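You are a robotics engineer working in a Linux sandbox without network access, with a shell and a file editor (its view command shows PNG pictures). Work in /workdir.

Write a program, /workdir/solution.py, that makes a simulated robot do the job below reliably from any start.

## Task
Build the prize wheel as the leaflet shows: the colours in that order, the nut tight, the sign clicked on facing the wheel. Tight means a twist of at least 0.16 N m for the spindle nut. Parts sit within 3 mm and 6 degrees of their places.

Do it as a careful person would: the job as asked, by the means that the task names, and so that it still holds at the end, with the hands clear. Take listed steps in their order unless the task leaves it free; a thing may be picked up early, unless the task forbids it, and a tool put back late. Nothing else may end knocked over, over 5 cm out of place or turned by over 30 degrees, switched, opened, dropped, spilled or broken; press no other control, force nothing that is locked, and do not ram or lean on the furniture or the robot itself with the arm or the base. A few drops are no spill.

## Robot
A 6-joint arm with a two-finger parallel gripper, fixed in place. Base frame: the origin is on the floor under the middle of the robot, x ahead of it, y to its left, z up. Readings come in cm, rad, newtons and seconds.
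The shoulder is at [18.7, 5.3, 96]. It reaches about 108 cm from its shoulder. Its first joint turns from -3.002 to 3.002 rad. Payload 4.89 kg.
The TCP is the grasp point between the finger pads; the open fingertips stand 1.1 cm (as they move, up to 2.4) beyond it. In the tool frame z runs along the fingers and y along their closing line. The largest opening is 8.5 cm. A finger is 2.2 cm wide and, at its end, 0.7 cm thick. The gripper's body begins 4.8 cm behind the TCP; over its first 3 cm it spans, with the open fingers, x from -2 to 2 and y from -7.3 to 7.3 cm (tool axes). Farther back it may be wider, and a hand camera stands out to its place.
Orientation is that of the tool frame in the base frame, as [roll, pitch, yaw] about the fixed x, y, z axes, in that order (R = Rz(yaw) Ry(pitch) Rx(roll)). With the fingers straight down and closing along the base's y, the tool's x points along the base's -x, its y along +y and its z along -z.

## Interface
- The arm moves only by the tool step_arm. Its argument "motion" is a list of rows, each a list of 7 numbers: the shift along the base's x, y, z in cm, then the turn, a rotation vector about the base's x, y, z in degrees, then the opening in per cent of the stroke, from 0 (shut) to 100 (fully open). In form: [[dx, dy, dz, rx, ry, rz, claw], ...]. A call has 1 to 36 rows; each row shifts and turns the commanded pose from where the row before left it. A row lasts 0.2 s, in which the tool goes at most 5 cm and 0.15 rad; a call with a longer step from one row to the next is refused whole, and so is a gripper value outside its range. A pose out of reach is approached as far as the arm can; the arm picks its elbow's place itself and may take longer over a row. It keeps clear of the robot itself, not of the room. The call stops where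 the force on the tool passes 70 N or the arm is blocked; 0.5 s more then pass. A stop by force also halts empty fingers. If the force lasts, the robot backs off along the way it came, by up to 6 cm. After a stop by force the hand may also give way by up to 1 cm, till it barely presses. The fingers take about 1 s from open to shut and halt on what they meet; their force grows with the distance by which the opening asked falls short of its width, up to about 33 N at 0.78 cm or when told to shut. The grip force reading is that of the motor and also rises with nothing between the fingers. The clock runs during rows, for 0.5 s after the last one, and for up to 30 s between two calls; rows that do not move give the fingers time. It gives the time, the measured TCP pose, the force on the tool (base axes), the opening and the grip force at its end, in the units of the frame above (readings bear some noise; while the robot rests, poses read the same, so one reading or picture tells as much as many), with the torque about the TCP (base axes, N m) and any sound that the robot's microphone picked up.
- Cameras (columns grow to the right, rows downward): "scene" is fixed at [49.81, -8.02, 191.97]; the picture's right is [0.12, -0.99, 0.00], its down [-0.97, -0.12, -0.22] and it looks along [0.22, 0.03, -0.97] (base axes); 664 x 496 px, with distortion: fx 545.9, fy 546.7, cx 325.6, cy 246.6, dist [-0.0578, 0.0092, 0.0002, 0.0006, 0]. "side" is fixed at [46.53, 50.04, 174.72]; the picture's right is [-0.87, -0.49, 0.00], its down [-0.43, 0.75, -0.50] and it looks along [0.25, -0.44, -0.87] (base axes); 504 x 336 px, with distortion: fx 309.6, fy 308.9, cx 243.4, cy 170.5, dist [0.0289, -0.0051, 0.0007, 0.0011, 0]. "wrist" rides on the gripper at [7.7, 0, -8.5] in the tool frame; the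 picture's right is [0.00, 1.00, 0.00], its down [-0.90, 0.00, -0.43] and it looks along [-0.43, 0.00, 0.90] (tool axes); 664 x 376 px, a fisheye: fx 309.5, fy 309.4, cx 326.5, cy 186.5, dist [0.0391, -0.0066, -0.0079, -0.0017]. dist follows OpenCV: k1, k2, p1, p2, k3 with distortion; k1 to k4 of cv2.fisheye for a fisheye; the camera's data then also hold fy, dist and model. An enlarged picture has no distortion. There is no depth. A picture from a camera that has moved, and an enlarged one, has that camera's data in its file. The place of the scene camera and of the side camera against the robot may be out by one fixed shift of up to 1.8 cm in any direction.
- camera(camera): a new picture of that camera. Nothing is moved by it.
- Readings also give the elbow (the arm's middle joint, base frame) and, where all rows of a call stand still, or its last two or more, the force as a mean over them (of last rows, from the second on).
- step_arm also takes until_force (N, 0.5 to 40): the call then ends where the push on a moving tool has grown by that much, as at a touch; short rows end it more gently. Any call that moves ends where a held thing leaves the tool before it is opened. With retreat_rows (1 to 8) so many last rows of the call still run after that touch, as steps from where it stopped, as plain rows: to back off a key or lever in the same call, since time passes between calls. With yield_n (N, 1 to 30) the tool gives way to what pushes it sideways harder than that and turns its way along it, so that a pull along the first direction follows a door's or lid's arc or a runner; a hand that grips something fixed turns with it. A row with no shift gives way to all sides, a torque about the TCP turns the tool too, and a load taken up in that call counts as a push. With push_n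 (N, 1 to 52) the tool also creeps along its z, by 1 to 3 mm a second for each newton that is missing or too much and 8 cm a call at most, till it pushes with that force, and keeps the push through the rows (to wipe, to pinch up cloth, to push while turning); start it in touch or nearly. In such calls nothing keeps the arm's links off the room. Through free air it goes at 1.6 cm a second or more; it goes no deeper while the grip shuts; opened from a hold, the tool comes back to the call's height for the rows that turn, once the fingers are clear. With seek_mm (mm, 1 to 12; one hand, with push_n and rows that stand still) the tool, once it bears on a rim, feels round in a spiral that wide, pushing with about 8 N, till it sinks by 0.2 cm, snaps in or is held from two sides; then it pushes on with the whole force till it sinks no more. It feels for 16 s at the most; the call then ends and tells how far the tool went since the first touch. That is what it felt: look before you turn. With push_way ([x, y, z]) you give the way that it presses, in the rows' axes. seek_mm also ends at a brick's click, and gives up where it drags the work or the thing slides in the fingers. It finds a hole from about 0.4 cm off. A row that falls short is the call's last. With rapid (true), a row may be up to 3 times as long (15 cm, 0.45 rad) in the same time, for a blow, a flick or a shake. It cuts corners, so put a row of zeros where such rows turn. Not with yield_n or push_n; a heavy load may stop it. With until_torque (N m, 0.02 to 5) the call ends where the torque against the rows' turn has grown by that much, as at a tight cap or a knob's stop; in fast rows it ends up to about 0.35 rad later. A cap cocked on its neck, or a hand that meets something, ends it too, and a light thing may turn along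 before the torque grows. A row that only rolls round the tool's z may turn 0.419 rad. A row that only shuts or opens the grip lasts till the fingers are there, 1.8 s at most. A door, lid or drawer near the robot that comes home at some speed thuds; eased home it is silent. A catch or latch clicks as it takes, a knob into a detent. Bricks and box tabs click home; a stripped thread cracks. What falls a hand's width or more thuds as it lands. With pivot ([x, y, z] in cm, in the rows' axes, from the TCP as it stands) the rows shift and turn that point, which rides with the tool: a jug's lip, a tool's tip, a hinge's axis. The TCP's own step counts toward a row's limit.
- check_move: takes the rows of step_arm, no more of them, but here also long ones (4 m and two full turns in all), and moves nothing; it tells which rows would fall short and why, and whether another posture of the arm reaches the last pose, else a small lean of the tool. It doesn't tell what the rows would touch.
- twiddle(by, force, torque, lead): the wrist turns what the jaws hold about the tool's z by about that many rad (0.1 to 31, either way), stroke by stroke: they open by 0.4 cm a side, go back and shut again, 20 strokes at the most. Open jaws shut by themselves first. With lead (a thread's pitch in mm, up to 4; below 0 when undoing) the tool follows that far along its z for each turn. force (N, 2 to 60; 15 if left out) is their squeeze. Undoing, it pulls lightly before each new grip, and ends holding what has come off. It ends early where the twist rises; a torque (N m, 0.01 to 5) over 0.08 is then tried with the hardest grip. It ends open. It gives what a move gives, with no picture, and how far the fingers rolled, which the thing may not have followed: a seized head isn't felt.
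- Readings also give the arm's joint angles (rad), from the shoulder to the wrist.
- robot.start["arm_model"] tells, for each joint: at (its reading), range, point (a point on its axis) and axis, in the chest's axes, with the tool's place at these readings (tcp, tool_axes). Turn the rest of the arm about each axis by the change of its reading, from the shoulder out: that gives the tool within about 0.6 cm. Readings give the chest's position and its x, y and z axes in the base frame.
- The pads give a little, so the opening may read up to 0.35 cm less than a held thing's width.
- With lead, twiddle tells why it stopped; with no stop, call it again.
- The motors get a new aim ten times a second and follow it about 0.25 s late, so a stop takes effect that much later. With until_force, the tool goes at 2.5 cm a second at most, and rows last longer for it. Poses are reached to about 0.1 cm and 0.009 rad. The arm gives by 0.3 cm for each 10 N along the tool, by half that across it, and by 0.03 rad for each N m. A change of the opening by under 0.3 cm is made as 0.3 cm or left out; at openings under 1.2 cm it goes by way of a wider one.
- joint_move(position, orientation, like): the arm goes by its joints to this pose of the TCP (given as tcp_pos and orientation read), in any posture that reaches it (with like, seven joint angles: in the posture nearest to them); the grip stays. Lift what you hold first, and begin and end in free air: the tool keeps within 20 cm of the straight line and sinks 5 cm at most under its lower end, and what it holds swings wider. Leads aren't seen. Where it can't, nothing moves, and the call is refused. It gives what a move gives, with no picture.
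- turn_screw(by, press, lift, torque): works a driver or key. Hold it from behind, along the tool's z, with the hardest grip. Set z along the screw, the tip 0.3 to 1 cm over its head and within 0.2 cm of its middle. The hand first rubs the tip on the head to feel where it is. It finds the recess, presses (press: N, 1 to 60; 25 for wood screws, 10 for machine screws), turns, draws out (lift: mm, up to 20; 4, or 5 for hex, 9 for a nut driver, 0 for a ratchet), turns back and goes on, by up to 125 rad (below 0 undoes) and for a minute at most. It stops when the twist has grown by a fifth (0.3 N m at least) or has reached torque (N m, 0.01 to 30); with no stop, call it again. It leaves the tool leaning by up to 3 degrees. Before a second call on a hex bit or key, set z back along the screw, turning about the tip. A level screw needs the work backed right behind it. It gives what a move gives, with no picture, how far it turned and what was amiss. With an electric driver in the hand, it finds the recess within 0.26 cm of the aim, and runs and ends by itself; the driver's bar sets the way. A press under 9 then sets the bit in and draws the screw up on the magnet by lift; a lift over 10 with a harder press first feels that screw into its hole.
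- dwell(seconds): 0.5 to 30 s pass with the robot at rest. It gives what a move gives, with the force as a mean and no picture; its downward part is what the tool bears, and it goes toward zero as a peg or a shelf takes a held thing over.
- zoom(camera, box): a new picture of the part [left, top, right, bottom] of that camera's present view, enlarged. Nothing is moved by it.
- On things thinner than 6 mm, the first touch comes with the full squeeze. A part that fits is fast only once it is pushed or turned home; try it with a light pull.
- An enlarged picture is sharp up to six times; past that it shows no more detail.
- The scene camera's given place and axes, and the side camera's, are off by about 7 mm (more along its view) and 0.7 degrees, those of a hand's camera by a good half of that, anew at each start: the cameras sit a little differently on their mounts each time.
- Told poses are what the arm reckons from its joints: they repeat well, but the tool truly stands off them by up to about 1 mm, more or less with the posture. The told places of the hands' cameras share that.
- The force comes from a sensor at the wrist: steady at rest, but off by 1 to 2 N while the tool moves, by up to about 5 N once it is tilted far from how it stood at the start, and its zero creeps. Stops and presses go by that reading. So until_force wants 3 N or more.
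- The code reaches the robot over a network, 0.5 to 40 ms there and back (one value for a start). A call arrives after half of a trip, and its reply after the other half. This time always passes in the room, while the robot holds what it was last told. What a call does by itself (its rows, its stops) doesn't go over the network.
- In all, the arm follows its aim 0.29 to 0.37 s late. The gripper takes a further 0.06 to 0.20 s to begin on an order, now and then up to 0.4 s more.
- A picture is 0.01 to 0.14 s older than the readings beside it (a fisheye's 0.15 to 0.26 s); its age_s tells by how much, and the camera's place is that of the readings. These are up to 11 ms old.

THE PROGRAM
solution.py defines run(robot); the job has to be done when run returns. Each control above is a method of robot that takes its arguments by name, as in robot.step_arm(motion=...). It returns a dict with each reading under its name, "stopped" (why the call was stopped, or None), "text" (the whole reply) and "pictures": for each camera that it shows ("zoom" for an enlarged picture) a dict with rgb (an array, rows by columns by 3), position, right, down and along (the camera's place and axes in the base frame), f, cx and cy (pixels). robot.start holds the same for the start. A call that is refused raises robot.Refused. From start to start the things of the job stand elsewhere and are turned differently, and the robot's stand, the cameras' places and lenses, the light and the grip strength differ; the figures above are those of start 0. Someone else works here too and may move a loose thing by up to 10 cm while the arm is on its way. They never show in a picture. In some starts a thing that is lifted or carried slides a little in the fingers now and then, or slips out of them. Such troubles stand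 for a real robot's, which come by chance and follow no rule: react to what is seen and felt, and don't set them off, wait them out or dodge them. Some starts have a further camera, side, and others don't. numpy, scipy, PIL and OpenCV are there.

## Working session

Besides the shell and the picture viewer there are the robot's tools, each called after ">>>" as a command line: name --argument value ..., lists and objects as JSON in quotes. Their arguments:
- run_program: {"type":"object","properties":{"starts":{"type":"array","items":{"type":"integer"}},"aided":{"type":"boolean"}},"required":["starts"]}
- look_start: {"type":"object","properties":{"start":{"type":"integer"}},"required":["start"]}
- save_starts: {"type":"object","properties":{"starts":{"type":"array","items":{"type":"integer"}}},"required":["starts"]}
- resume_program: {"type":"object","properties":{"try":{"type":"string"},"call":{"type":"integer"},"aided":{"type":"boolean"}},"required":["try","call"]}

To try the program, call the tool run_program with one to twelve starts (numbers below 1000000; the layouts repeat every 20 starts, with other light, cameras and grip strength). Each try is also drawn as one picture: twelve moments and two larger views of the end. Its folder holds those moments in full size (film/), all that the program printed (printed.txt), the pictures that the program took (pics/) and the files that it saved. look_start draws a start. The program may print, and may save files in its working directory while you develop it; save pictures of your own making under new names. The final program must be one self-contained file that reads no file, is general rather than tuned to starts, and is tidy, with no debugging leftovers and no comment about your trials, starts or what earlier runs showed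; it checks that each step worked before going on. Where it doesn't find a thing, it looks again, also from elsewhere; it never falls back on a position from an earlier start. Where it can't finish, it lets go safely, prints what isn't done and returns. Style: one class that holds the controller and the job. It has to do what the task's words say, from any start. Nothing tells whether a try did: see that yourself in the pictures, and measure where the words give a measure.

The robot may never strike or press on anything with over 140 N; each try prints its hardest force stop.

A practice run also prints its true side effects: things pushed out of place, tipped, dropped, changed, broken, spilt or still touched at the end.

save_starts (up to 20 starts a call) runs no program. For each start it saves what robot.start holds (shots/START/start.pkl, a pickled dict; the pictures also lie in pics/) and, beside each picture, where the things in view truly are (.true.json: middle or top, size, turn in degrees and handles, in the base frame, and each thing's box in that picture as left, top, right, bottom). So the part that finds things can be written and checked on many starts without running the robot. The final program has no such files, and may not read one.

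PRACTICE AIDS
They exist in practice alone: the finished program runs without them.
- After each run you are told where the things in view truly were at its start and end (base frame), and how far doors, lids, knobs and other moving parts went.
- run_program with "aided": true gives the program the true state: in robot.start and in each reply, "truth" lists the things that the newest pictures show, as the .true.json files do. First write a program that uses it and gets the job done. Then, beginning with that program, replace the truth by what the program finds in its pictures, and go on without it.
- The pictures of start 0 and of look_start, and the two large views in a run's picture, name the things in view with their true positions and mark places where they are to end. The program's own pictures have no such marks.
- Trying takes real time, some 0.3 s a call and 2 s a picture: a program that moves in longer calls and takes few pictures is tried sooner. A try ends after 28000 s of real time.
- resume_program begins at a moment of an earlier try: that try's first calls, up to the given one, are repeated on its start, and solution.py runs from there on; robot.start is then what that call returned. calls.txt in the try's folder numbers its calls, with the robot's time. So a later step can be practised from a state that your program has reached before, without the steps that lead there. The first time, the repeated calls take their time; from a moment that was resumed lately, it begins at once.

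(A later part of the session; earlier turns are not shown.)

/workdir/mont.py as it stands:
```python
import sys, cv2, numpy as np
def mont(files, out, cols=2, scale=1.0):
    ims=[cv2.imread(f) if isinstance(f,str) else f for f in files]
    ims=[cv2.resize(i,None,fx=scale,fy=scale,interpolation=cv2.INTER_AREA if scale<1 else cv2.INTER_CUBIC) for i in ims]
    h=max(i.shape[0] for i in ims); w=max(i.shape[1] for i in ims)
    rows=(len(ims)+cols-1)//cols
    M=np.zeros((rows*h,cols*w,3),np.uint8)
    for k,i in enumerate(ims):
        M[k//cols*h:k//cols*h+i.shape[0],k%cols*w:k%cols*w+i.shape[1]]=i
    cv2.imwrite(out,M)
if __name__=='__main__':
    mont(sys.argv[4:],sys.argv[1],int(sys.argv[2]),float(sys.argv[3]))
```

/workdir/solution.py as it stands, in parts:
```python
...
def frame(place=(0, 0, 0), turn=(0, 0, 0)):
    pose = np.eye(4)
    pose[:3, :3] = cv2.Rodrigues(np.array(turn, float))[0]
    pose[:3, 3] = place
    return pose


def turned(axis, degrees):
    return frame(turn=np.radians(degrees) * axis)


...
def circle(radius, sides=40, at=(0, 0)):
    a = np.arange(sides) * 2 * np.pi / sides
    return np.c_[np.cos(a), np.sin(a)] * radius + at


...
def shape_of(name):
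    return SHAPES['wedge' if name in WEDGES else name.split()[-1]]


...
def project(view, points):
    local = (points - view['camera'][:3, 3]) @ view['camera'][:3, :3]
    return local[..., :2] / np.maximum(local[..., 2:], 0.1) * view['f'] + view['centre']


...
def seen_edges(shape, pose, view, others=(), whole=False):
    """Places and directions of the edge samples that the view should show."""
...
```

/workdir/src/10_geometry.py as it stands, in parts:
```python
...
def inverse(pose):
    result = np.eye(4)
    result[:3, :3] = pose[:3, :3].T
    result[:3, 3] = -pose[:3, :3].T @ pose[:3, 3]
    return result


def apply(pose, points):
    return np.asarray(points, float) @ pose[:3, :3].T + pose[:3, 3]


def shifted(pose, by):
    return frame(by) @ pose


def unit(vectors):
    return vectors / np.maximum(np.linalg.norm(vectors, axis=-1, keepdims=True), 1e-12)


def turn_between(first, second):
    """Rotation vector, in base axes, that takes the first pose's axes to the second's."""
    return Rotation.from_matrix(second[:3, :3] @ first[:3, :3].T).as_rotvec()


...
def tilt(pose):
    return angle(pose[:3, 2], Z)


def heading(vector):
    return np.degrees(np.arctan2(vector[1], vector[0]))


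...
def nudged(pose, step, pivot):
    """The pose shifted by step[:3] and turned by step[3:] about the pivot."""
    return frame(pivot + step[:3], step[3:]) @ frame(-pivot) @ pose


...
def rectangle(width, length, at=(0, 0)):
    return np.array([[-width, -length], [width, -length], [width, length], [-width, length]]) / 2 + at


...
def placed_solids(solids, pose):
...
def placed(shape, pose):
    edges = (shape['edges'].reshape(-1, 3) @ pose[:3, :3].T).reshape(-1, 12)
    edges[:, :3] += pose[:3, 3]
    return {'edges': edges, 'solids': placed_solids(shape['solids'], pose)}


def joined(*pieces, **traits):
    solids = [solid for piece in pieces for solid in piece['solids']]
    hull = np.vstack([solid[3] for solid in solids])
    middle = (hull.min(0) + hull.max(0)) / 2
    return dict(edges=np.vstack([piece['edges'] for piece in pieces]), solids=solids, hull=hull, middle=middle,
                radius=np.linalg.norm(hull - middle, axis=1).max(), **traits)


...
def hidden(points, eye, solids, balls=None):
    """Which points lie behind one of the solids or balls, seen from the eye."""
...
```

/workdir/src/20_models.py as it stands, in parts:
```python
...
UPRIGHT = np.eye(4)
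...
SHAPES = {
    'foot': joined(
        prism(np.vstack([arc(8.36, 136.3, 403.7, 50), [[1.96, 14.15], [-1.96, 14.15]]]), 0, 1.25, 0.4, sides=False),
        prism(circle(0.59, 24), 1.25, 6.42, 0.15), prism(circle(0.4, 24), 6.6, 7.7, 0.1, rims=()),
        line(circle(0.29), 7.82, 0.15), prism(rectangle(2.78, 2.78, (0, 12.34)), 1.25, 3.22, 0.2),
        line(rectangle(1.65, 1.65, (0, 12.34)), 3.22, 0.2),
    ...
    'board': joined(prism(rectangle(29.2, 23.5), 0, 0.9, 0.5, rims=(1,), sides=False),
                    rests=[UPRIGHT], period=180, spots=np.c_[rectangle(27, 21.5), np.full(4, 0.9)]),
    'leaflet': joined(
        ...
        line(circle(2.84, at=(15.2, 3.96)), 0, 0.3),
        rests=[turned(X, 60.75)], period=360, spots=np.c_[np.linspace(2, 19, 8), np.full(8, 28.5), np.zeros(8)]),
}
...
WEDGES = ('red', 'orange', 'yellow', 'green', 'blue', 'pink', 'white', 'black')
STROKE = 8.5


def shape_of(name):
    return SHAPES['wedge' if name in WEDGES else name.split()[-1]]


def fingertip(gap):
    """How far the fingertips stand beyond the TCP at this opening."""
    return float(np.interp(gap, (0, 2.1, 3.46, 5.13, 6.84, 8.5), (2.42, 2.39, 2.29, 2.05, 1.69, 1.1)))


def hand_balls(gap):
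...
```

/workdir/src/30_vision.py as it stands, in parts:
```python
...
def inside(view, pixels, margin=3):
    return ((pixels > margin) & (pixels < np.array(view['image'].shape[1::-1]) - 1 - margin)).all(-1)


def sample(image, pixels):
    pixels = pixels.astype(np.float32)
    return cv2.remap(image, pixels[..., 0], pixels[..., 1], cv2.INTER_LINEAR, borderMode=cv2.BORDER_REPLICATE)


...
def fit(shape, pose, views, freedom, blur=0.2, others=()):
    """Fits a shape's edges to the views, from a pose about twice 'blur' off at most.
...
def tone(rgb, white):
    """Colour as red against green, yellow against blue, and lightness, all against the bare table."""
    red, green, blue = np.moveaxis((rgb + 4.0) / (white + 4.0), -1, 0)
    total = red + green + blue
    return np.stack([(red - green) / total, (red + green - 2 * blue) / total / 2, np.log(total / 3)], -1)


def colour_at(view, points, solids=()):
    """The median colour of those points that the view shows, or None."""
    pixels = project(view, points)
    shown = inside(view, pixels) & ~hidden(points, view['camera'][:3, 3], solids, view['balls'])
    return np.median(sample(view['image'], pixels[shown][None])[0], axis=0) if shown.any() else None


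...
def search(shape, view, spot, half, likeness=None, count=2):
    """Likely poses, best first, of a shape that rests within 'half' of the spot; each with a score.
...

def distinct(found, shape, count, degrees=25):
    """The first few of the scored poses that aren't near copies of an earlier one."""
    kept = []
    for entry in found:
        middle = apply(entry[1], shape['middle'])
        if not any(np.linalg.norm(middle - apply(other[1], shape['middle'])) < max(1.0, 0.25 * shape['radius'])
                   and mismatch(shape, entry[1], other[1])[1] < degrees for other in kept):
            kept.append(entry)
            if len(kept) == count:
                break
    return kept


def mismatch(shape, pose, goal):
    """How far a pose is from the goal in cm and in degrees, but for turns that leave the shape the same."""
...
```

```bash
cd /workdir && cat > mk.sh <<'EOF'
#!/bin/bash
# mk.sh [extra files...] : builds solution.py from src (+ dev files)
cd /workdir
python3 - "$@" <<'PY'
import sys,glob
parts=[open(f).read().strip('\n') for f in sorted(glob.glob('src/*.py'))]
out=''
for f,p in zip(sorted(glob.glob('src/*.py')),parts):
    out+=('' if not out else '\n\n' if p.startswith('    ') else '\n\n\n')+p
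out+='\n'
open('core.py','w').write(out)
for f in sys.argv[1:]: out+='\n\n'+open(f).read()
open('solution.py','w').write(out)
PY
python3 -c "import ast;ast.parse(open('solution.py').read())" && wc -l solution.py
EOF
chmod +x mk.sh && ./mk.sh collect.py && cat > off.py <<'EOF'
import pickle,glob,time,sys
from core import *
from mont import mont
def load(f):
    d=pickle.load(open(f,'rb'))
    def un(v): return dict(v,image=cv2.imdecode(v['image'],1).astype(np.float32))
    for k in list(d):
        if k in('truth','mount'): continue
        d[k]=[un(v) for v in d[k]] if isinstance(d[k],list) else un(d[k])
    return d
FILES=sorted(glob.glob('runs/00[78]_start*/data.pkl'),key=lambda f:int(f.split('start')[1].split('/')[0]))
def tpose(n,t): return frame(t['centre'])@turned(Z,t['yaw'])@turned(X,t['tilt'] if t['tilt']>60 else 0)@frame(-shape_of(n)['middle'])
def draw(view,items,crop=None):
    im=np.clip(view['image'],0,255).astype(np.uint8).copy()
    for k,(shape,pose) in enumerate(items):
        p,_=seen_edges(shape,pose,view)
        for x,y in project(view,p): cv2.circle(im,(int(round(x)),int(round(y))),1,((255,0,255),(0,255,255),(0,255,0))[k%3],-1)
    return im
def save(name,im): cv2.imwrite('v/'+name,im[...,::-1])
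EOF
python3 - <<'EOF'
from off import *
d=load(FILES[0]); print(FILES)
for n,t in list(d['truth'].items())[:4]: print(n,t)
print(d['scene']['image'].shape)
save('a.png',cv2.resize(d['scene']['image'],None,fx=.55,fy=.55,interpolation=cv2.INTER_AREA).astype(np.uint8))
EOF
```

```text
753 solution.py
['runs/007_start0/data.pkl', 'runs/008_start1/data.pkl', 'runs/008_start4/data.pkl', 'runs/008_start9/data.pkl', 'runs/008_start12/data.pkl', 'runs/008_start13/data.pkl', 'runs/008_start16/data.pkl', 'runs/008_start17/data.pkl', 'runs/008_start18/data.pkl']
foot {'name': 'prize wheel foot', 'centre': [79.9, -1.4, 78.9], 'size': [17.0, 22.8, 7.8], 'yaw': -88.0, 'tilt': 0, 'foot_top_z': [75.0, 82.8]}
collar {'name': 'bearing collar', 'centre': [59.4, 31.1, 76.3], 'size': [3.2, 3.2, 1.6], 'yaw': -130.0, 'tilt': 21, 'foot_top_z': [74.8, 77.9]}
wheel {'name': 'spinning wheel', 'centre': [78.3, 24.7, 77.4], 'size': [20.0, 20.0, 3.0], 'yaw': -90.0, 'tilt': 0, 'foot_top_z': [75.9, 78.9]}
red {'name': 'red prize wedge', 'centre': [75.0, -41.0, 77.3], 'size': [6.9, 7.6, 2.8], 'yaw': -96.0, 'tilt': 0, 'foot_top_z': [75.9, 78.7]}
(1500, 1971, 3)
```

View /workdir/v/a.png

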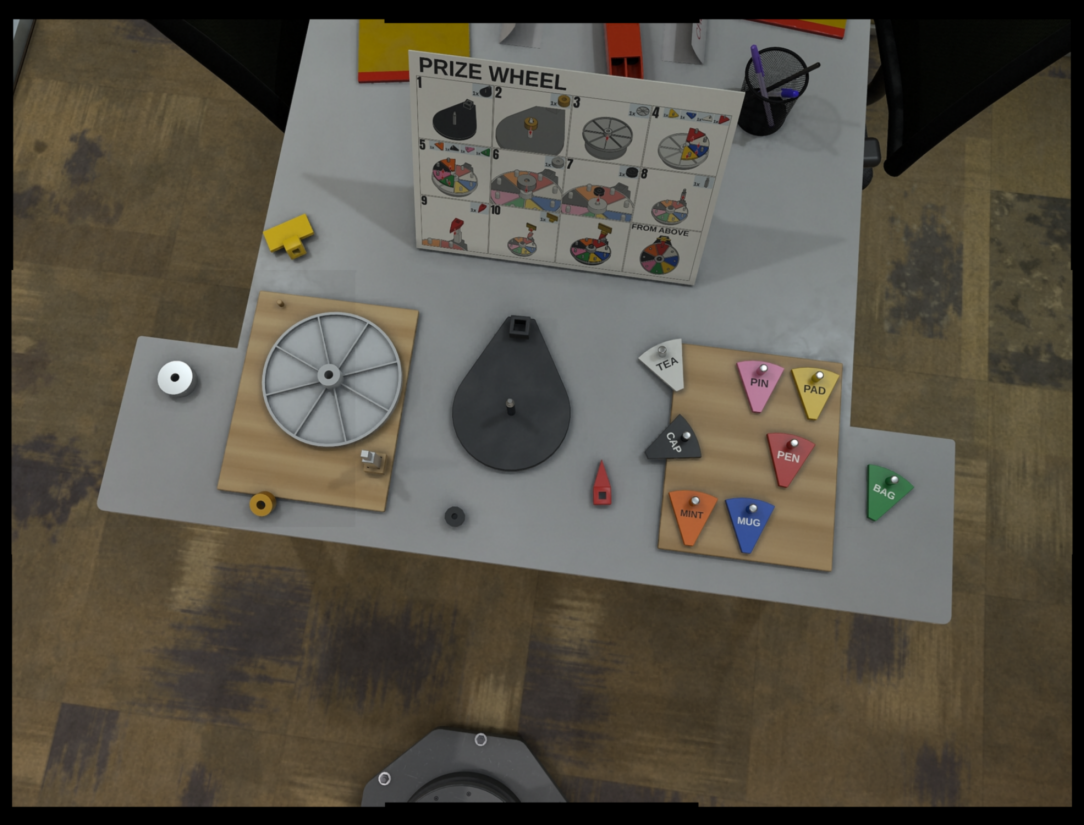

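```bash
cd /workdir && cat > t2.py <<'EOF'
from off import *
for f in FILES:
    d=load(f); v=d['scene']; tr=d['truth']; out=[]
    for n in ('wheel','foot'):
        t0=time.time(); sh=SHAPES[n]
        found=[]
        for y in (-30,10,50):
            found+=search(sh,v,np.array([72,y,75.4]),21)
        found=distinct(sorted(found,key=lambda e:-e[0]),sh,4)
        t1=time.time()
        fits=[fit(sh,p,[v],(2,.3,.5,10),blur=.5) for s,p in found]
        print(f[5:17],n,'%.1f %.1f'%(t1-t0,time.time()-t1),' | '.join('%.2f %.2f d%.1f a%.0f'%(s,r[1][0],*mismatch(sh,r[0],tpose(n,tr[n]))) for (s,p),r in zip(found,fits)))
EOF
python3 t2.py
```

```text
007_start0/d wheel 0.2 0.1 0.70 0.99 d1.7 a0 | 0.28 0.18 d26.5 a12 | 0.24 0.18 d63.8 a19 | 0.24 0.18 d63.0 a14
007_start0/d foot 0.6 0.1 0.53 0.63 d2.1 a2 | 0.40 0.28 d31.6 a3 | 0.39 0.17 d45.7 a20 | 0.38 0.25 d23.8 a154
008_start1/d wheel 0.1 0.1 0.71 0.99 d1.9 a0 | 0.27 0.16 d27.1 a11 | 0.24 0.14 d55.5 a19 | 0.23 0.11 d47.3 a17
008_start1/d foot 0.6 0.1 0.51 0.65 d1.9 a1 | 0.42 0.29 d35.6 a135 | 0.40 0.26 d29.9 a55 | 0.39 0.25 d23.0 a30
008_start4/d wheel 0.1 0.1 0.73 0.79 d2.2 a2 | 0.29 0.22 d57.5 a2 | 0.29 0.21 d29.8 a14 | 0.28 0.21 d63.3 a5
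008_start4/d foot 0.6 0.1 0.59 0.78 d1.8 a1 | 0.44 0.57 d0.9 a19 | 0.38 0.24 d29.9 a154 | 0.38 0.45 d0.7 a49
008_start9/d wheel 0.1 0.1 0.69 0.98 d2.6 a1 | 0.26 0.18 d31.6 a4 | 0.24 0.24 d11.0 a8 | 0.21 0.21 d65.1 a12
008_start9/d foot 0.6 0.1 0.61 0.67 d3.3 a1 | 0.40 0.45 d3.5 a23 | 0.40 0.31 d26.0 a158 | 0.38 0.26 d36.4 a72
008_start12/ wheel 0.1 0.1 0.64 0.98 d2.4 a0 | 0.27 0.18 d22.5 a5 | 0.22 0.19 d58.4 a15 | 0.22 0.16 d61.5 a1
008_start12/ foot 0.6 0.1 0.59 0.65 d3.0 a3 | 0.47 0.30 d29.7 a83 | 0.40 0.36 d4.4 a140 | 0.40 0.18 d4.5 a179
008_start13/ wheel 0.1 0.1 0.72 0.99 d1.7 a1 | 0.30 0.24 d12.1 a9 | 0.29 0.20 d25.6 a17 | 0.22 0.20 d53.3 a18
008_start13/ foot 0.5 0.1 0.56 0.72 d1.3 a0 | 0.45 0.21 d51.3 a169 | 0.43 0.20 d54.0 a134 | 0.40 0.27 d49.7 a85
008_start16/ wheel 0.1 0.1 0.73 0.98 d1.7 a0 | 0.30 0.16 d62.5 a14 | 0.27 0.16 d31.5 a5 | 0.27 0.16 d53.8 a17
008_start16/ foot 0.6 0.1 0.52 0.66 d1.6 a1 | 0.40 0.17 d34.1 a146 | 0.40 0.19 d33.0 a64 | 0.38 0.25 d29.9 a40
008_start17/ wheel 0.1 0.1 0.73 0.98 d0.8 a0 | 0.28 0.21 d25.6 a15 | 0.25 0.31 d48.4 a2 | 0.22 0.22 d55.8 a7
008_start17/ foot 0.6 0.1 0.52 0.68 d1.1 a1 | 0.38 0.29 d21.9 a38 | 0.37 0.24 d25.8 a67 | 0.37 0.44 d5.2 a136
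008_start18/ wheel 0.1 0.1 0.65 0.98 d2.3 a0 | 0.29 0.20 d32.6 a8 | 0.27 0.19 d64.0 a13 | 0.25 0.21 d72.3 a8
008_start18/ foot 0.5 0.1 0.51 0.72 d2.0 a1 | 0.42 0.25 d30.2 a116 | 0.41 0.25 d35.8 a27 | 0.41 0.26 d26.1 a116
```

```bash
cd /workdir && cat >> src/30_vision.py <<'EOF'


def hand_eye(shape, pose, views):
    """Finds the wrist camera's error from several views of a shape; returns it and the shape's pose."""
    error = np.eye(4)
    for blur in (0.45, 0.1):
        fits = []
        for view in views:
            camera = view['camera'] @ error
            seen, support, information = fit(shape, pose, [dict(view, camera=camera)], (2, 2, 4, 6), blur)
            if support[0] > 0.45:
                spread = np.linalg.inv(information) + np.diag([0.02] * 3 + [0.001] * 3) ** 2
                fits.append((view['camera'], inverse(camera) @ seen, np.linalg.cholesky(np.linalg.inv(spread)).T))
        if len(fits) < 4:
            raise RuntimeError('the wrist camera could not be calibrated')

        def residuals(values):
            lens, true = frame(values[:3], values[3:6]), nudged(pose, values[6:], pose[:3, 3])
            result = [values[:6] / [0.5, 0.5, 0.5, 0.01, 0.01, 0.01]]
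            for camera, local, weight in fits:
                seen = camera @ lens @ local
                shift = apply(true, shape['middle']) - apply(seen, shape['middle'])
                result.append(weight @ np.r_[shift, turn_between(seen, true)])
            return np.concatenate(result)

        values = least_squares(residuals, np.zeros(12), loss='soft_l1', f_scale=2).x
        error, pose = frame(values[:3], values[3:6]), nudged(pose, values[6:], pose[:3, 3])
    return error, pose
EOF
./mk.sh collect.py; cat > t3.py <<'EOF'
from off import *
np.set_printoptions(precision=2,suppress=True,linewidth=200)
for f in FILES:
    d=load(f); v=d['scene']; tr=d['truth']; sh=SHAPES['wheel']
    found=[]
    for y in (-30,10,50): found+=search(sh,v,np.array([72,y,75.4]),21)
    p=max(found,key=lambda e:e[0])[1]
    p=fit(sh,p,[v],(2,.3,.5,10),blur=.5)[0]
    t0=time.time()
    v0=d['cal'][0]
    s,p=search(sh,v0,np.r_[p[:2,3],75.4],5)[0]
    p,su,_=fit(sh,p,[v0],(2,2,2,10),.5)
    E,W=hand_eye(sh,p,d['cal'])
    views=[dict(v,camera=v['camera']@E) for v in d['cal']]
    res=[]
    for v in views:
        q,su,_=fit(sh,W,[v],(2,2,4,6),.1); res.append('%.2f/%.2f'%(su[0],np.linalg.norm(q[:3,3]-W[:3,3])))
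    print(f[5:17],'%.1fs'%(time.time()-t0),E[:3,3],np.degrees(turn_between(np.eye(4),E)),'W-T',W[:3,3]-tpose('wheel',tr['wheel'])[:3,3],'tilt %.2f'%tilt(W),tr['wheel']['tilt'],' '.join(res))
    pickle.dump(E,open(f.replace('data','E'),'wb'))
EOF
python3 t3.py
```

```text
783 solution.py
007_start0/d 0.5s [ 0.    0.07 -0.1 ] [ 0.18 -0.04  0.58] W-T [-0.02 -0.03 -0.08] tilt 0.15 0 0.99/0.01 0.99/0.03 0.98/0.03 0.99/0.03 0.99/0.01 0.99/0.01
008_start1/d 0.5s [-0.12 -0.1  -0.67] [-0.02  0.02  0.14] W-T [-0.01 -0.04 -0.02] tilt 0.09 0 0.99/0.02 0.98/0.01 0.98/0.03 0.99/0.03 0.99/0.03 0.98/0.01
008_start4/d 0.5s [-0.16 -0.54 -0.29] [-0.23 -0.52  0.06] W-T [-0.02 -0.04 -0.05] tilt 0.08 0 0.99/0.02 0.98/0.03 0.98/0.03 0.99/0.01 0.99/0.02 0.98/0.01
008_start9/d 0.5s [-0.11  0.19  0.09] [ 0.28 -0.    0.47] W-T [-0.05 -0.02 -0.07] tilt 0.23 0 0.98/0.03 0.97/0.01 0.97/0.01 0.98/0.02 0.98/0.02 0.98/0.02
008_start12/ 0.5s [ 0.16  0.18 -0.35] [-0.08 -0.01 -0.34] W-T [ 0.03 -0.06 -0.08] tilt 0.11 0 0.99/0.01 0.98/0.01 0.96/0.02 0.98/0.02 0.98/0.01 0.98/0.01
008_start13/ 0.5s [-0.12 -0.31  0.04] [-0.03  0.06  0.3 ] W-T [-0.01 -0.03 -0.06] tilt 0.06 0 0.99/0.01 0.99/0.01 0.98/0.02 0.99/0.02 0.99/0.02 0.98/0.02
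008_start16/ 0.6s [-0.07 -0.5   0.31] [-0.29  0.2  -0.21] W-T [-0.06 -0.04 -0.06] tilt 0.20 0 0.99/0.02 0.98/0.03 0.97/0.02 0.99/0.03 0.99/0.02 0.98/0.02
008_start17/ 0.6s [ 0.13 -0.04 -0.35] [-0.38 -0.08 -0.32] W-T [-0.05  0.01 -0.1 ] tilt 0.13 0 0.99/0.02 0.98/0.02 0.98/0.03 0.99/0.02 0.99/0.01 0.99/0.02
008_start18/ 0.6s [ 0.08 -0.08 -0.76] [-0.3  -0.01  0.13] W-T [ 0.01  0.02 -0.04] tilt 0.09 0 0.99/0.01 0.98/0.03 0.97/0.03 0.99/0.03 0.99/0.01 0.98/0.01
```

```bash
cd /workdir && cat > t4.py <<'EOF'
from off import *
np.set_printoptions(precision=2,suppress=True,linewidth=200)
T={}
for f in FILES:
    d=load(f); tr=d['truth']; E=pickle.load(open(f.replace('data','E'),'rb'))
    sv=d['scene']; W=tpose('wheel',tr['wheel']); F=tpose('foot',tr['foot'])
    both=joined(placed(SHAPES['wheel'],W),placed(SHAPES['foot'],F))
    s,p=search(SHAPES['wheel'],sv,np.r_[W[:2,3],75.4],5)[0]
    start=frame(np.r_[(p-W)[:2,3],0])
    G,su,_=fit(both,start,[sv],(2,2,.7,.7),.5)
    sv['camera']=inverse(G)@sv['camera']
    ws=colour_at(sv,apply(W,SHAPES['wheel']['spots']))
    wl=[colour_at(dict(v,camera=v['camera']@E),apply(W,SHAPES['wheel']['spots'])) for v in d['cal']]
    ww=np.median(wl,0)
    print(f[5:17],su,ws,ww,np.array(wl).sum(1))
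    errs=[]
    for n,t in tr.items():
        if n in('wheel',) or n not in d: continue
        sh=shape_of(n); P=tpose(n,t)
        v=dict(d[n][0],camera=d[n][0]['camera']@E)
        P,su,_=fit(sh,P,[v,dict(d[n][1],camera=d[n][1]['camera']@E)],(.2,.2,15,5),.3)
        sol=placed_solids(sh['solids'],P)
        c=[colour_at(x,apply(P,sh['spots']),sol) for x in (v,)]
        Q,s2,_=fit(sh,P,[sv],(2,.01,.1,1),.4)
        errs.append(np.linalg.norm((Q-P)[:2,3]))
        cs=colour_at(sv,apply(Q,sh['spots']),placed_solids(sh['solids'],Q))
        T.setdefault(n,[]).append(np.r_[tone(cs,ws),tone(c[0],ww),su,s2])
    print('   scene err',np.array(errs))
for n,a in T.items():
    a=np.array(a); print('%7s'%n,'scene',np.median(a[:,:3],0),'+-',np.ptp(a[:,:3],axis=0)/2,'wrist',np.median(a[:,3:6],0),'+-',np.ptp(a[:,3:6],axis=0)/2,'sup min',a[:,6:].min(0),'med',np.median(a[:,6:],0))
EOF
python3 t4.py
```

```text
007_start0/d [0.81] [151.14 157.43 159.44] [135.38 127.77 122.67] [391.97 366.62 379.67 361.68 415.12 399.98]
   scene err [0.1  0.05 0.12 0.14 0.16 0.15 0.23 0.14 0.17 0.13 0.08 0.09 0.1  0.03 0.08]
008_start1/d [0.83] [182.45 180.49 173.88] [173.21 171.57 163.66] [497.9  510.95 519.92 520.44 497.99 505.93]
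   scene err [0.07 0.06 0.19 0.16 0.17 0.24 0.22 0.17 0.11 0.13 0.03 0.05 0.21 0.08 0.08]
008_start4/d [0.83] [181.81 189.7  185.36] [183.65 187.81 180.89] [538.33 563.52 527.24 587.73 558.48 546.21]
   scene err [0.16 0.13 0.21 0.16 0.24 0.3  0.35 0.23 0.13 0.3  0.04 0.08 0.29 0.14 0.15]
008_start9/d [0.8] [159.95 165.53 173.09] [166.   166.48 167.33] [491.7  535.3  500.55 520.52 499.09 488.38]
   scene err [0.27 0.08 0.09 0.08 0.08 0.12 0.13 0.14 0.09 0.2  0.03 0.12 0.14 0.04 0.12]
008_start12/ [0.76] [121.92 127.9  130.5 ] [144.96 150.76 151.42] [446.38 447.88 424.12 435.25 473.9  453.11]
   scene err [0.22 0.16 0.34 0.24 0.36 0.39 0.54 0.3  0.23 0.18 0.15 0.09 0.23 0.15 0.04]
008_start13/ [0.84] [161.05 165.91 164.75] [118.49 122.99 126.13] [375.33 367.3  366.7  367.62 424.65 356.27]
   scene err [0.1  0.12 0.28 0.21 0.33 0.18 0.36 0.25 0.26 0.19 0.09 0.04 0.25 0.11 0.08]
008_start16/ [0.83] [192.19 183.61 183.62] [162.36 147.34 140.15] [414.97 459.27 415.56 465.34 447.26 452.43]
   scene err [0.11 0.07 0.14 0.11 0.15 0.13 0.22 0.14 0.08 0.15 0.12 0.1  0.18 0.07 0.09]
008_start17/ [0.84] [188.04 194.4  190.31] [160.4  162.66 156.07] [458.76 478.7  479.54 440.42 500.54 488.53]
   scene err [0.06 0.13 0.27 0.14 0.35 0.36 0.41 0.29 0.13 0.21 0.13 0.09 0.1  0.11 0.15]
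008_start18/ [0.82] [181.   175.69 174.5 ] [160.49 162.86 166.23] [495.25 504.81 483.9  481.3  529.73 475.12]
   scene err [0.07 0.04 0.24 0.17 0.19 0.29 0.41 0.32 0.41 0.01 0.09 0.08 0.46 0.05 0.07]
   foot scene [-0.   -0.01 -0.98] +- [0.   0.   0.05] wrist [-0.   -0.01 -1.04] +- [0.   0.   0.07] sup min [0.5  0.66 0.56] med [0.59 0.7  0.66]
 collar scene [ 0.1   0.28 -0.33] +- [0.05 0.04 0.39] wrist [ 0.11  0.3  -0.6 ] +- [0.02 0.02 0.3 ] sup min [0.91 0.93 0.85] med [0.96 0.95 0.87]
    red scene [ 0.3   0.16 -0.4 ] +- [0.08 0.05 0.14] wrist [ 0.3   0.15 -0.79] +- [0.04 0.02 0.17] sup min [0.77 0.86 0.77] med [0.83 0.89 0.86]
  white scene [0.01 0.01 0.17] +- [0.   0.   0.07] wrist [0.01 0.02 0.02] +- [0.   0.01 0.15] sup min [0.62 0.76 0.76] med [0.73 0.88 0.82]
   blue scene [-0.09 -0.27 -0.46] +- [0.03 0.06 0.19] wrist [-0.07 -0.25 -0.68] +- [0.03 0.07 0.18] sup min [0.65 0.8  0.8 ] med [0.76 0.91 0.86]
 yellow scene [ 0.07  0.27 -0.12] +- [0.02 0.09 0.15] wrist [ 0.08  0.28 -0.22] +- [0.01 0.05 0.26] sup min [0.78 0.85 0.76] med [0.82 0.9  0.82]
  green scene [-0.22  0.07 -0.62] +- [0.1  0.03 0.22] wrist [-0.2   0.06 -0.86] +- [0.03 0.01 0.27] sup min [0.73 0.87 0.79] med [0.77 0.88 0.82]
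   pink scene [ 0.14  0.01 -0.01] +- [0.03 0.   0.11] wrist [ 0.17  0.02 -0.32] +- [0.02 0.01 0.29] sup min [0.73 0.85 0.7 ] med [0.86 0.9  0.8 ]
  black scene [-0.   -0.01 -0.93] +- [0.01 0.   0.28] wrist [-0.   -0.01 -1.19] +- [0.01 0.01 0.12] sup min [0.69 0.8  0.74] med [0.8  0.87 0.81]
 orange scene [ 0.25  0.25 -0.33] +- [0.03 0.06 0.1 ] wrist [ 0.27  0.27 -0.53] +- [0.04 0.07 0.1 ] sup min [0.68 0.77 0.74] med [0.73 0.88 0.8 ]
  cover scene [ 0.01  0.01 -0.04] +- [0.01 0.03 0.79] wrist [ 0.    0.   -0.31] +- [0.01 0.02 0.5 ] sup min [0.81 0.84 0.72] med [0.91 0.92 0.83]
   post scene [ 0.04  0.07 -0.49] +- [0.02 0.02 0.11] wrist [ 0.02  0.04 -0.46] +- [0.01 0.02 0.08] sup min [0.79 0.7  0.64] med [0.83 0.75 0.72]
  arrow scene [ 0.34  0.18 -0.54] +- [0.14 0.08 0.23] wrist [ 0.34  0.18 -0.78] +- [0.08 0.05 0.17] sup min [0.83 0.82 0.79] med [0.87 0.89 0.85]
    nut scene [-0.   -0.   -1.11] +- [0.01 0.02 0.33] wrist [-0.  -0.  -1.2] +- [0.01 0.01 0.2 ] sup min [0.91 0.89 0.83] med [0.96 0.94 0.87]
   sign scene [ 0.08  0.32 -0.32] +- [0.03 0.06 0.37] wrist [ 0.09  0.32 -0.35] +- [0.04 0.09 0.29] sup min [0.78 0.78 0.74] med [0.88 0.9  0.82]
```

```bash
cd /workdir && python3 - <<'EOF'
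import re
s=open('src/20_models.py').read()
s=s.replace("""        rests=[turned(X, 60.75)], period=360, spots=np.c_[np.linspace(2, 19, 8), np.full(8, 28.5), np.zeros(8)]),""",
"""        rests=[turned(X, 60.75)], period=360, yaws=range(-126, -53, 3),
        spots=np.c_[np.linspace(2, 19, 8), np.full(8, 28.5), np.zeros(8)]),""")
s=s.replace("rests=[UPRIGHT], period=180, spots=np.c_[rectangle(27, 21.5), np.full(4, 0.9)]),",
"rests=[UPRIGHT], period=180, yaws=range(-90, 90, 3),\n                    spots=np.array([[x, y, 0.9] for x in np.linspace(-13.5, 13.5, 6) for y in (-10.7, 10.7)])),")
s=s.replace("""STROKE = 8.5
""","""STROKE = 8.5

# Colours in the terms of tone(), each with the spread of its lightness.
TONES = {
    'red': (0.30, 0.155, -0.6, 0.4), 'orange': (0.26, 0.26, -0.43, 0.4), 'yellow': (0.075, 0.275, -0.17, 0.4),
    'green': (-0.21, 0.065, -0.74, 0.4), 'blue': (-0.08, -0.26, -0.57, 0.4), 'pink': (0.155, 0.015, -0.16, 0.4),
    'white': (0.01, 0.015, 0.1, 0.3), 'black': (0, -0.01, -1.1, 0.3), 'foot': (0, -0.01, -1.0, 0.3),
    'wheel': (0, 0, 0, 0.3), 'collar': (0.105, 0.29, -0.45, 0.6), 'cover': (0, 0.01, -0.15, 0.9),
    'nut': (0, 0, -1.15, 0.4), 'post': (0.02, 0.04, -0.3, 0.6), 'arrow': (0.34, 0.18, -0.65, 0.4),
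    'sign': (0.085, 0.32, -0.33, 0.5), 'board': (0.08, 0.13, -0.2, 0.6), 'leaflet': (0.01, 0.02, 0, 0.6),
}
""")
open('src/20_models.py','w').write(s)
s=open('src/30_vision.py').read()
a=s.index("def colour_at"); b=s.index("def distinct")
s=s[:a]+'''def unlikeness(name, rgb, white):
    """How unlike the named thing's colour these are, in squared spreads. Saturation counts for little."""
    *hue, lightness, spread = TONES[name.split()[-1]]
    tones, hue = tone(rgb, white), np.array(hue)
    strength = np.clip(tones[..., :2] @ hue / (hue @ hue + 1e-9), 0.7, 1.4)
    off = np.linalg.norm(tones[..., :2] - strength[..., None] * hue, axis=-1)
    return (off / 0.04) ** 2 + ((tones[..., 2] - lightness) / spread) ** 2


def colour_at(view, points, solids=()):
    """The median colour of those points that the view shows, or None."""
    pixels = project(view, points)
    shown = inside(view, pixels) & ~hidden(points, view['camera'][:3, 3], solids, view['balls'])
    return np.median(sample(view['image'], pixels[shown][None])[0], axis=0) if shown.any() else None


def colour_match(name, pose, view, others=()):
    """From 0 to 1, how well the view shows the named thing's colour at this pose."""
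    shape = shape_of(name)
    rgb = colour_at(view, apply(pose, shape['spots']), placed_solids(shape['solids'], pose) + list(others))
    if rgb is None or view['white'] is None:
        return 1.0
    return 1 / (1 + (unlikeness(name, rgb, view['white']) / 6) ** 2)


def resting(shape, rest, spot, yaw):
    """The pose of a shape that lies in this rest with its middle above the spot."""
    pose = turned(Z, yaw) @ rest
    return shifted(pose, spot - np.r_[apply(pose, shape['middle'])[:2], apply(pose, shape['hull'])[:, 2].min()])


def flattened(name, view, spot, cell, size):
    """The view laid onto a level grid round the spot, as edge directions and likeness of colour."""
    grid = np.arange(-size, size + 1) * cell
    ground = np.stack([*np.meshgrid(spot[0] + grid, spot[1] + grid), np.full((len(grid),) * 2, spot[2])], -1)
    pixels = project(view, ground)
    flat = sum(sample(view['image'], project(view, ground + 0.3 * cell * np.array([x, y, 0])))
               for x in (-1, 1) for y in (-1, 1)) / 4
    shown = inside(view, pixels)
    light = np.linalg.norm(cv2.blur(flat, (3, 3)) + 12, axis=2, keepdims=True)
    across, down = (cv2.Sobel(flat, -1, k, 1 - k, scale=0.25) / light for k in (1, 0))
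    moments = [cv2.GaussianBlur(m.sum(2) * shown, (0, 0), 1.1)
               for m in (down ** 2 - across ** 2, -2 * across * down, down ** 2 + across ** 2)]
    colour = shown * (1.0 if view['white'] is None else np.exp(-unlikeness(name, flat, view['white']) / 4))
    return np.dstack([moments[0] / (moments[2] + 0.0012), moments[1] / (moments[2] + 0.0012), colour]).astype(np.float32)


def search(name, shape, view, spot, half):
    """Scored poses in which a shape may rest within 'half' of the spot: its outline is slid over the view."""
    cell = float(np.clip(shape['radius'] / 24, 0.12, 0.4))
    size, border = int(half / cell), int(min(1.5 * shape['radius'] + 1, 34) / cell)
    centre = spot + (12.0 if name == 'leaflet' else 1.0) * Z
    field = flattened(name, view, centre, cell, size + border)
    if cv2.blur(field[..., 2], (5, 5)).max() < 0.25:
        return []
    eye, found = view['camera'][:3, 3], []
    for rest in shape['rests']:
        period = shape['period'] if abs(rest[2, 2]) > 0.99 else 360
        for yaw in shape.get('yaws', np.arange(0, max(period, 1), 7.5 if shape['radius'] > 4 else 15)):
            pose = resting(shape, rest, spot, yaw)
            points, directions = seen_edges(shape, pose, view, whole=True)
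            spots = apply(pose, shape['spots'])
            spots = spots[~hidden(spots, eye, placed_solids(shape['solids'], pose))]
            points, ahead, spots = [(eye + (p - eye) * (centre[2] - eye[2]) / (p[:, 2:] - eye[2]) - centre)[:, :2] / cell
                                    for p in (points, points + 0.01 * directions, spots)]
            along = unit(ahead - points)
            template = np.zeros((2 * border + 1, 2 * border + 1, 3), np.float32)
            layers = ((points, along[:, 0] ** 2 - along[:, 1] ** 2), (points, 2 * along.prod(1)), (spots, 0.4))
            for k, (where, value) in enumerate(layers):
                columns, rows = np.clip(np.rint(where).astype(int) + border, 0, 2 * border).T
                np.add.at(template[..., k], (rows, columns), value / max(len(where), 1))
            scores = cv2.matchTemplate(field, template, cv2.TM_CCORR)
            for _ in range(2):
                _, score, _, at = cv2.minMaxLoc(scores)
                found.append((score, shifted(pose, np.r_[(np.array(at) - size) * cell, 0])))
                cv2.circle(scores, at, int(0.6 * shape['radius'] / cell), -1, -1)
    return found


'''+s[b:]
s=s.replace('''    kept = []
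    for entry in found:
''','''    kept = []
    for entry in sorted(found, key=lambda entry: -entry[0]):
''').replace("The first few of the scored poses that aren't near copies of an earlier one.","The best few of the scored poses that aren't near copies of a better one.")
open('src/30_vision.py','w').write(s)
EOF
./mk.sh collect.py; cat > t5.py <<'EOF'
from off import *
np.set_printoptions(precision=2,suppress=True,linewidth=200)
ims=[]
for f in FILES:
    d=load(f); tr=d['truth']; E=pickle.load(open(f.replace('data','E'),'rb'))
    sv=d['scene']; W=tpose('wheel',tr['wheel']); F=tpose('foot',tr['foot']); sv['white']=None
    s,p=max(search('wheel',SHAPES['wheel'],sv,np.r_[W[:2,3],75.4],5),key=lambda e:e[0])
    p=fit(SHAPES['wheel'],p,[sv],(2,.3,.5,10),.5)[0]
    sv['white']=colour_at(sv,apply(p,SHAPES['wheel']['spots']))
    items=[]
    for n,spots,half,cnt in (('leaflet',[(x,y,75.2) for x in range(85,120,12) for y in range(-36,37,12)],6.5,4),('board',[(x,y,75) for x in (55,85) for y in (-50,-20,10,40)],16,6)):
        t0=time.time(); sh=SHAPES[n]
        found=distinct(sum((search(n,sh,sv,np.array(s,float),half) for s in spots),[]),sh,cnt)
        fits=[fit(sh,p,[sv],(2,1,1,5),.6) for s,p in found]
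        print(f[5:17],n,'%.1fs'%(time.time()-t0),' | '.join('%.2f %.2f c%.2f %s %.0f'%(s,r[1][0],colour_match(n,r[0],sv),r[0][:2,3].round(0),heading(r[0][:3,0])) for (s,p),r in zip(found,fits)))
        if n=='board': print('      ',[tone(colour_at(sv,apply(r[0],sh['spots'])),sv['white']) for r in fits[:2]],W[:2,3])
        else: print('      ',tone(colour_at(sv,apply(fits[0][0],sh['spots'])),sv['white']))
EOF
python3 t5.py
```

```text
809 solution.py
007_start0/d leaflet 2.7s 0.94 0.74 c1.00 [99. -5.] -91 | 0.73 0.53 c1.00 [99.  5.] -91 | 0.64 0.35 c1.00 [101.  15.] -94 | 0.60 0.36 c1.00 [ 99. -15.] -96
       [ 0.01  0.03 -0.13]
007_start0/d board 2.3s 1.20 0.95 c1.00 [74. 25.] -1 | 1.08 0.85 c1.00 [ 74. -36.] -0 | 0.92 0.62 c0.97 [ 42. -53.] -91 | 0.89 0.49 c1.00 [77. 21.] -90 | 0.87 0.71 c1.00 [69. 25.] -1 | 0.86 0.40 c0.96 [ 43. -65.] -83
       [array([ 0.07,  0.13, -0.25], dtype=float32), array([ 0.07,  0.12, -0.33], dtype=float32)] [78.3 24.7]
008_start1/d leaflet 2.5s 0.78 0.57 c0.02 [87.  3.] -90 | 0.69 0.49 c0.02 [86. 13.] -89 | 0.64 0.33 c0.02 [88. 24.] -92 | 0.61 0.34 c0.02 [87. -7.] -92
       [-0.   -0.01 -3.82]
008_start1/d board 2.4s 1.20 0.92 c1.00 [ 62. -30.] -0 | 1.12 0.86 c1.00 [62. 28.] 4 | 0.84 0.45 c1.00 [ 66. -34.] -91 | 0.84 0.46 c1.00 [ 68. -29.] -0 | 0.81 0.52 c1.00 [ 66. -29.] 89 | 0.79 0.33 c1.00 [64. 32.] -88
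       [array([ 0.06,  0.11, -0.2 ], dtype=float32), array([ 0.06,  0.13, -0.26], dtype=float32)] [63.4 27.3]
008_start4/d leaflet 2.7s 0.93 0.74 c1.00 [80. -0.] -75 | 0.76 0.55 c1.00 [78.  9.] -75 | 0.70 0.48 c1.00 [ 83. -10.] -77 | 0.63 0.42 c0.97 [76. 19.] -75
       [ 0.01  0.02 -0.13]
008_start4/d board 2.5s 1.09 0.91 c1.00 [ 56. -31.] 3 | 1.04 0.91 c1.00 [57. 30.] 0 | 0.80 0.55 c1.00 [60. 34.] -90 | 0.80 0.55 c1.00 [ 60. -28.] -87 | 0.75 0.55 c0.67 [97. -5.] 17 | 0.75 0.38 c1.00 [ 48. -34.] -87
       [array([ 0.07,  0.11, -0.32], dtype=float32), array([ 0.07,  0.13, -0.3 ], dtype=float32)] [58.3 29.7]
008_start9/d leaflet 2.7s 0.85 0.70 c1.00 [88.  8.] -97 | 0.74 0.53 c1.00 [89. 18.] -97 | 0.66 0.32 c1.00 [95. 29.] -97 | 0.62 0.24 c1.00 [96. 19.] -86
       [ 0.01  0.03 -0.18]
008_start9/d board 2.4s 1.18 0.94 c1.00 [67. 32.] 1 | 1.04 0.90 c1.00 [ 66. -28.] 3 | 0.91 0.68 c1.00 [ 89. -53.] 0 | 0.81 0.52 c1.00 [70. 30.] -89 | 0.78 0.23 c0.99 [ 92. -67.] 74 | 0.77 0.60 c1.00 [70. 35.] 92
       [array([ 0.07,  0.14, -0.3 ], dtype=float32), array([ 0.06,  0.13, -0.22], dtype=float32)] [68.5 34. ]
008_start12/ leaflet 2.8s 0.87 0.72 c1.00 [ 79. -10.] -81 | 0.72 0.53 c1.00 [77.  0.] -81 | 0.67 0.48 c1.00 [ 80. -20.] -81 | 0.63 0.38 c1.00 [ 82. -30.] -81
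       [ 0.01  0.03 -0.08]
008_start12/ board 2.5s 1.14 0.94 c1.00 [55. 21.] 0 | 0.97 0.84 c1.00 [ 55. -38.] -2 | 0.84 0.54 c1.00 [58. 18.] -90 | 0.83 0.59 c0.96 [ 50. -62.] -1 | 0.82 0.50 c0.99 [58. 25.] 90 | 0.80 0.45 c1.00 [ 58. -35.] 89
       [array([ 0.08,  0.14, -0.33], dtype=float32), array([ 0.08,  0.13, -0.16], dtype=float32)] [57.6 18.1]
008_start13/ leaflet 2.7s 0.84 0.74 c1.00 [90.  3.] -85 | 0.74 0.53 c1.00 [89. 13.] -85 | 0.64 0.33 c1.00 [87. 24.] -81 | 0.59 0.24 c1.00 [97.  4.] -71
       [ 0.01  0.03 -0.09]
008_start13/ board 2.5s 1.19 0.97 c1.00 [70. 36.] -0 | 0.99 0.86 c1.00 [ 70. -25.] 0 | 0.85 0.50 c1.00 [73. 33.] -90 | 0.82 0.56 c1.00 [ 73. -22.] -90 | 0.78 0.57 c0.42 [ 61. -23.] -90 | 0.77 0.59 c1.00 [73. 38.] 90
       [array([ 0.08,  0.14, -0.28], dtype=float32), array([ 0.07,  0.12, -0.23], dtype=float32)] [73.3 34.7]
008_start16/ leaflet 2.7s 0.85 0.69 c1.00 [94. -3.] -91 | 0.74 0.54 c1.00 [95.  7.] -91 | 0.69 0.46 c1.00 [ 95. -13.] -92 | 0.63 0.23 c1.00 [92. 17.] -75
       [ 0.01  0.02 -0.21]
008_start16/ board 2.5s 1.19 0.96 c1.00 [75. 32.] 0 | 0.98 0.88 c1.00 [ 76. -29.] 0 | 0.85 0.57 c1.00 [78. 35.] -90 | 0.80 0.69 c1.00 [70. 31.] 0 | 0.76 0.47 c1.00 [78. 29.] -90 | 0.76 0.65 c0.99 [ 71. -29.] 0
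       [array([ 0.07,  0.12, -0.28], dtype=float32), array([ 0.06,  0.11, -0.25], dtype=float32)] [78.3 29.7]
008_start17/ leaflet 2.8s 0.91 0.70 c1.00 [ 85. -15.] -101 | 0.74 0.56 c1.00 [87. -5.] -102 | 0.66 0.44 c1.00 [ 83. -25.] -103 | 0.59 0.24 c1.00 [87.  5.] -94
       [ 0.01  0.02 -0.17]
008_start17/ board 2.5s 1.18 0.97 c1.00 [60. 16.] -0 | 0.99 0.82 c1.00 [ 61. -45.] 0 | 0.91 0.56 c0.99 [62. 11.] -89 | 0.79 0.41 c1.00 [ 65. -48.] -91 | 0.77 0.35 c1.00 [ 59. -48.] 89 | 0.76 0.58 c1.00 [63. 19.] 90
       [array([ 0.06,  0.12, -0.25], dtype=float32), array([ 0.06,  0.11, -0.26], dtype=float32)] [63.3 14.7]
008_start18/ leaflet 2.8s 0.91 0.76 c1.00 [86. -6.] -83 | 0.74 0.56 c1.00 [85.  4.] -83 | 0.61 0.20 c1.00 [74. 20.] -120 | 0.60 0.23 c1.00 [86. 16.] -96
       [ 0.01  0.02 -0.11]
008_start18/ board 2.5s 1.23 0.96 c1.00 [62. 24.] -0 | 0.98 0.83 c1.00 [ 62. -37.] -0 | 0.84 0.66 c0.99 [ 82. -62.] -1 | 0.81 0.56 c1.00 [65. 27.] -90 | 0.78 0.56 c1.00 [ 65. -41.] -91 | 0.78 0.85 c0.99 [ 79. -69.] -91
       [array([ 0.07,  0.14, -0.29], dtype=float32), array([ 0.06,  0.13, -0.25], dtype=float32)] [63.3 24.7]
```

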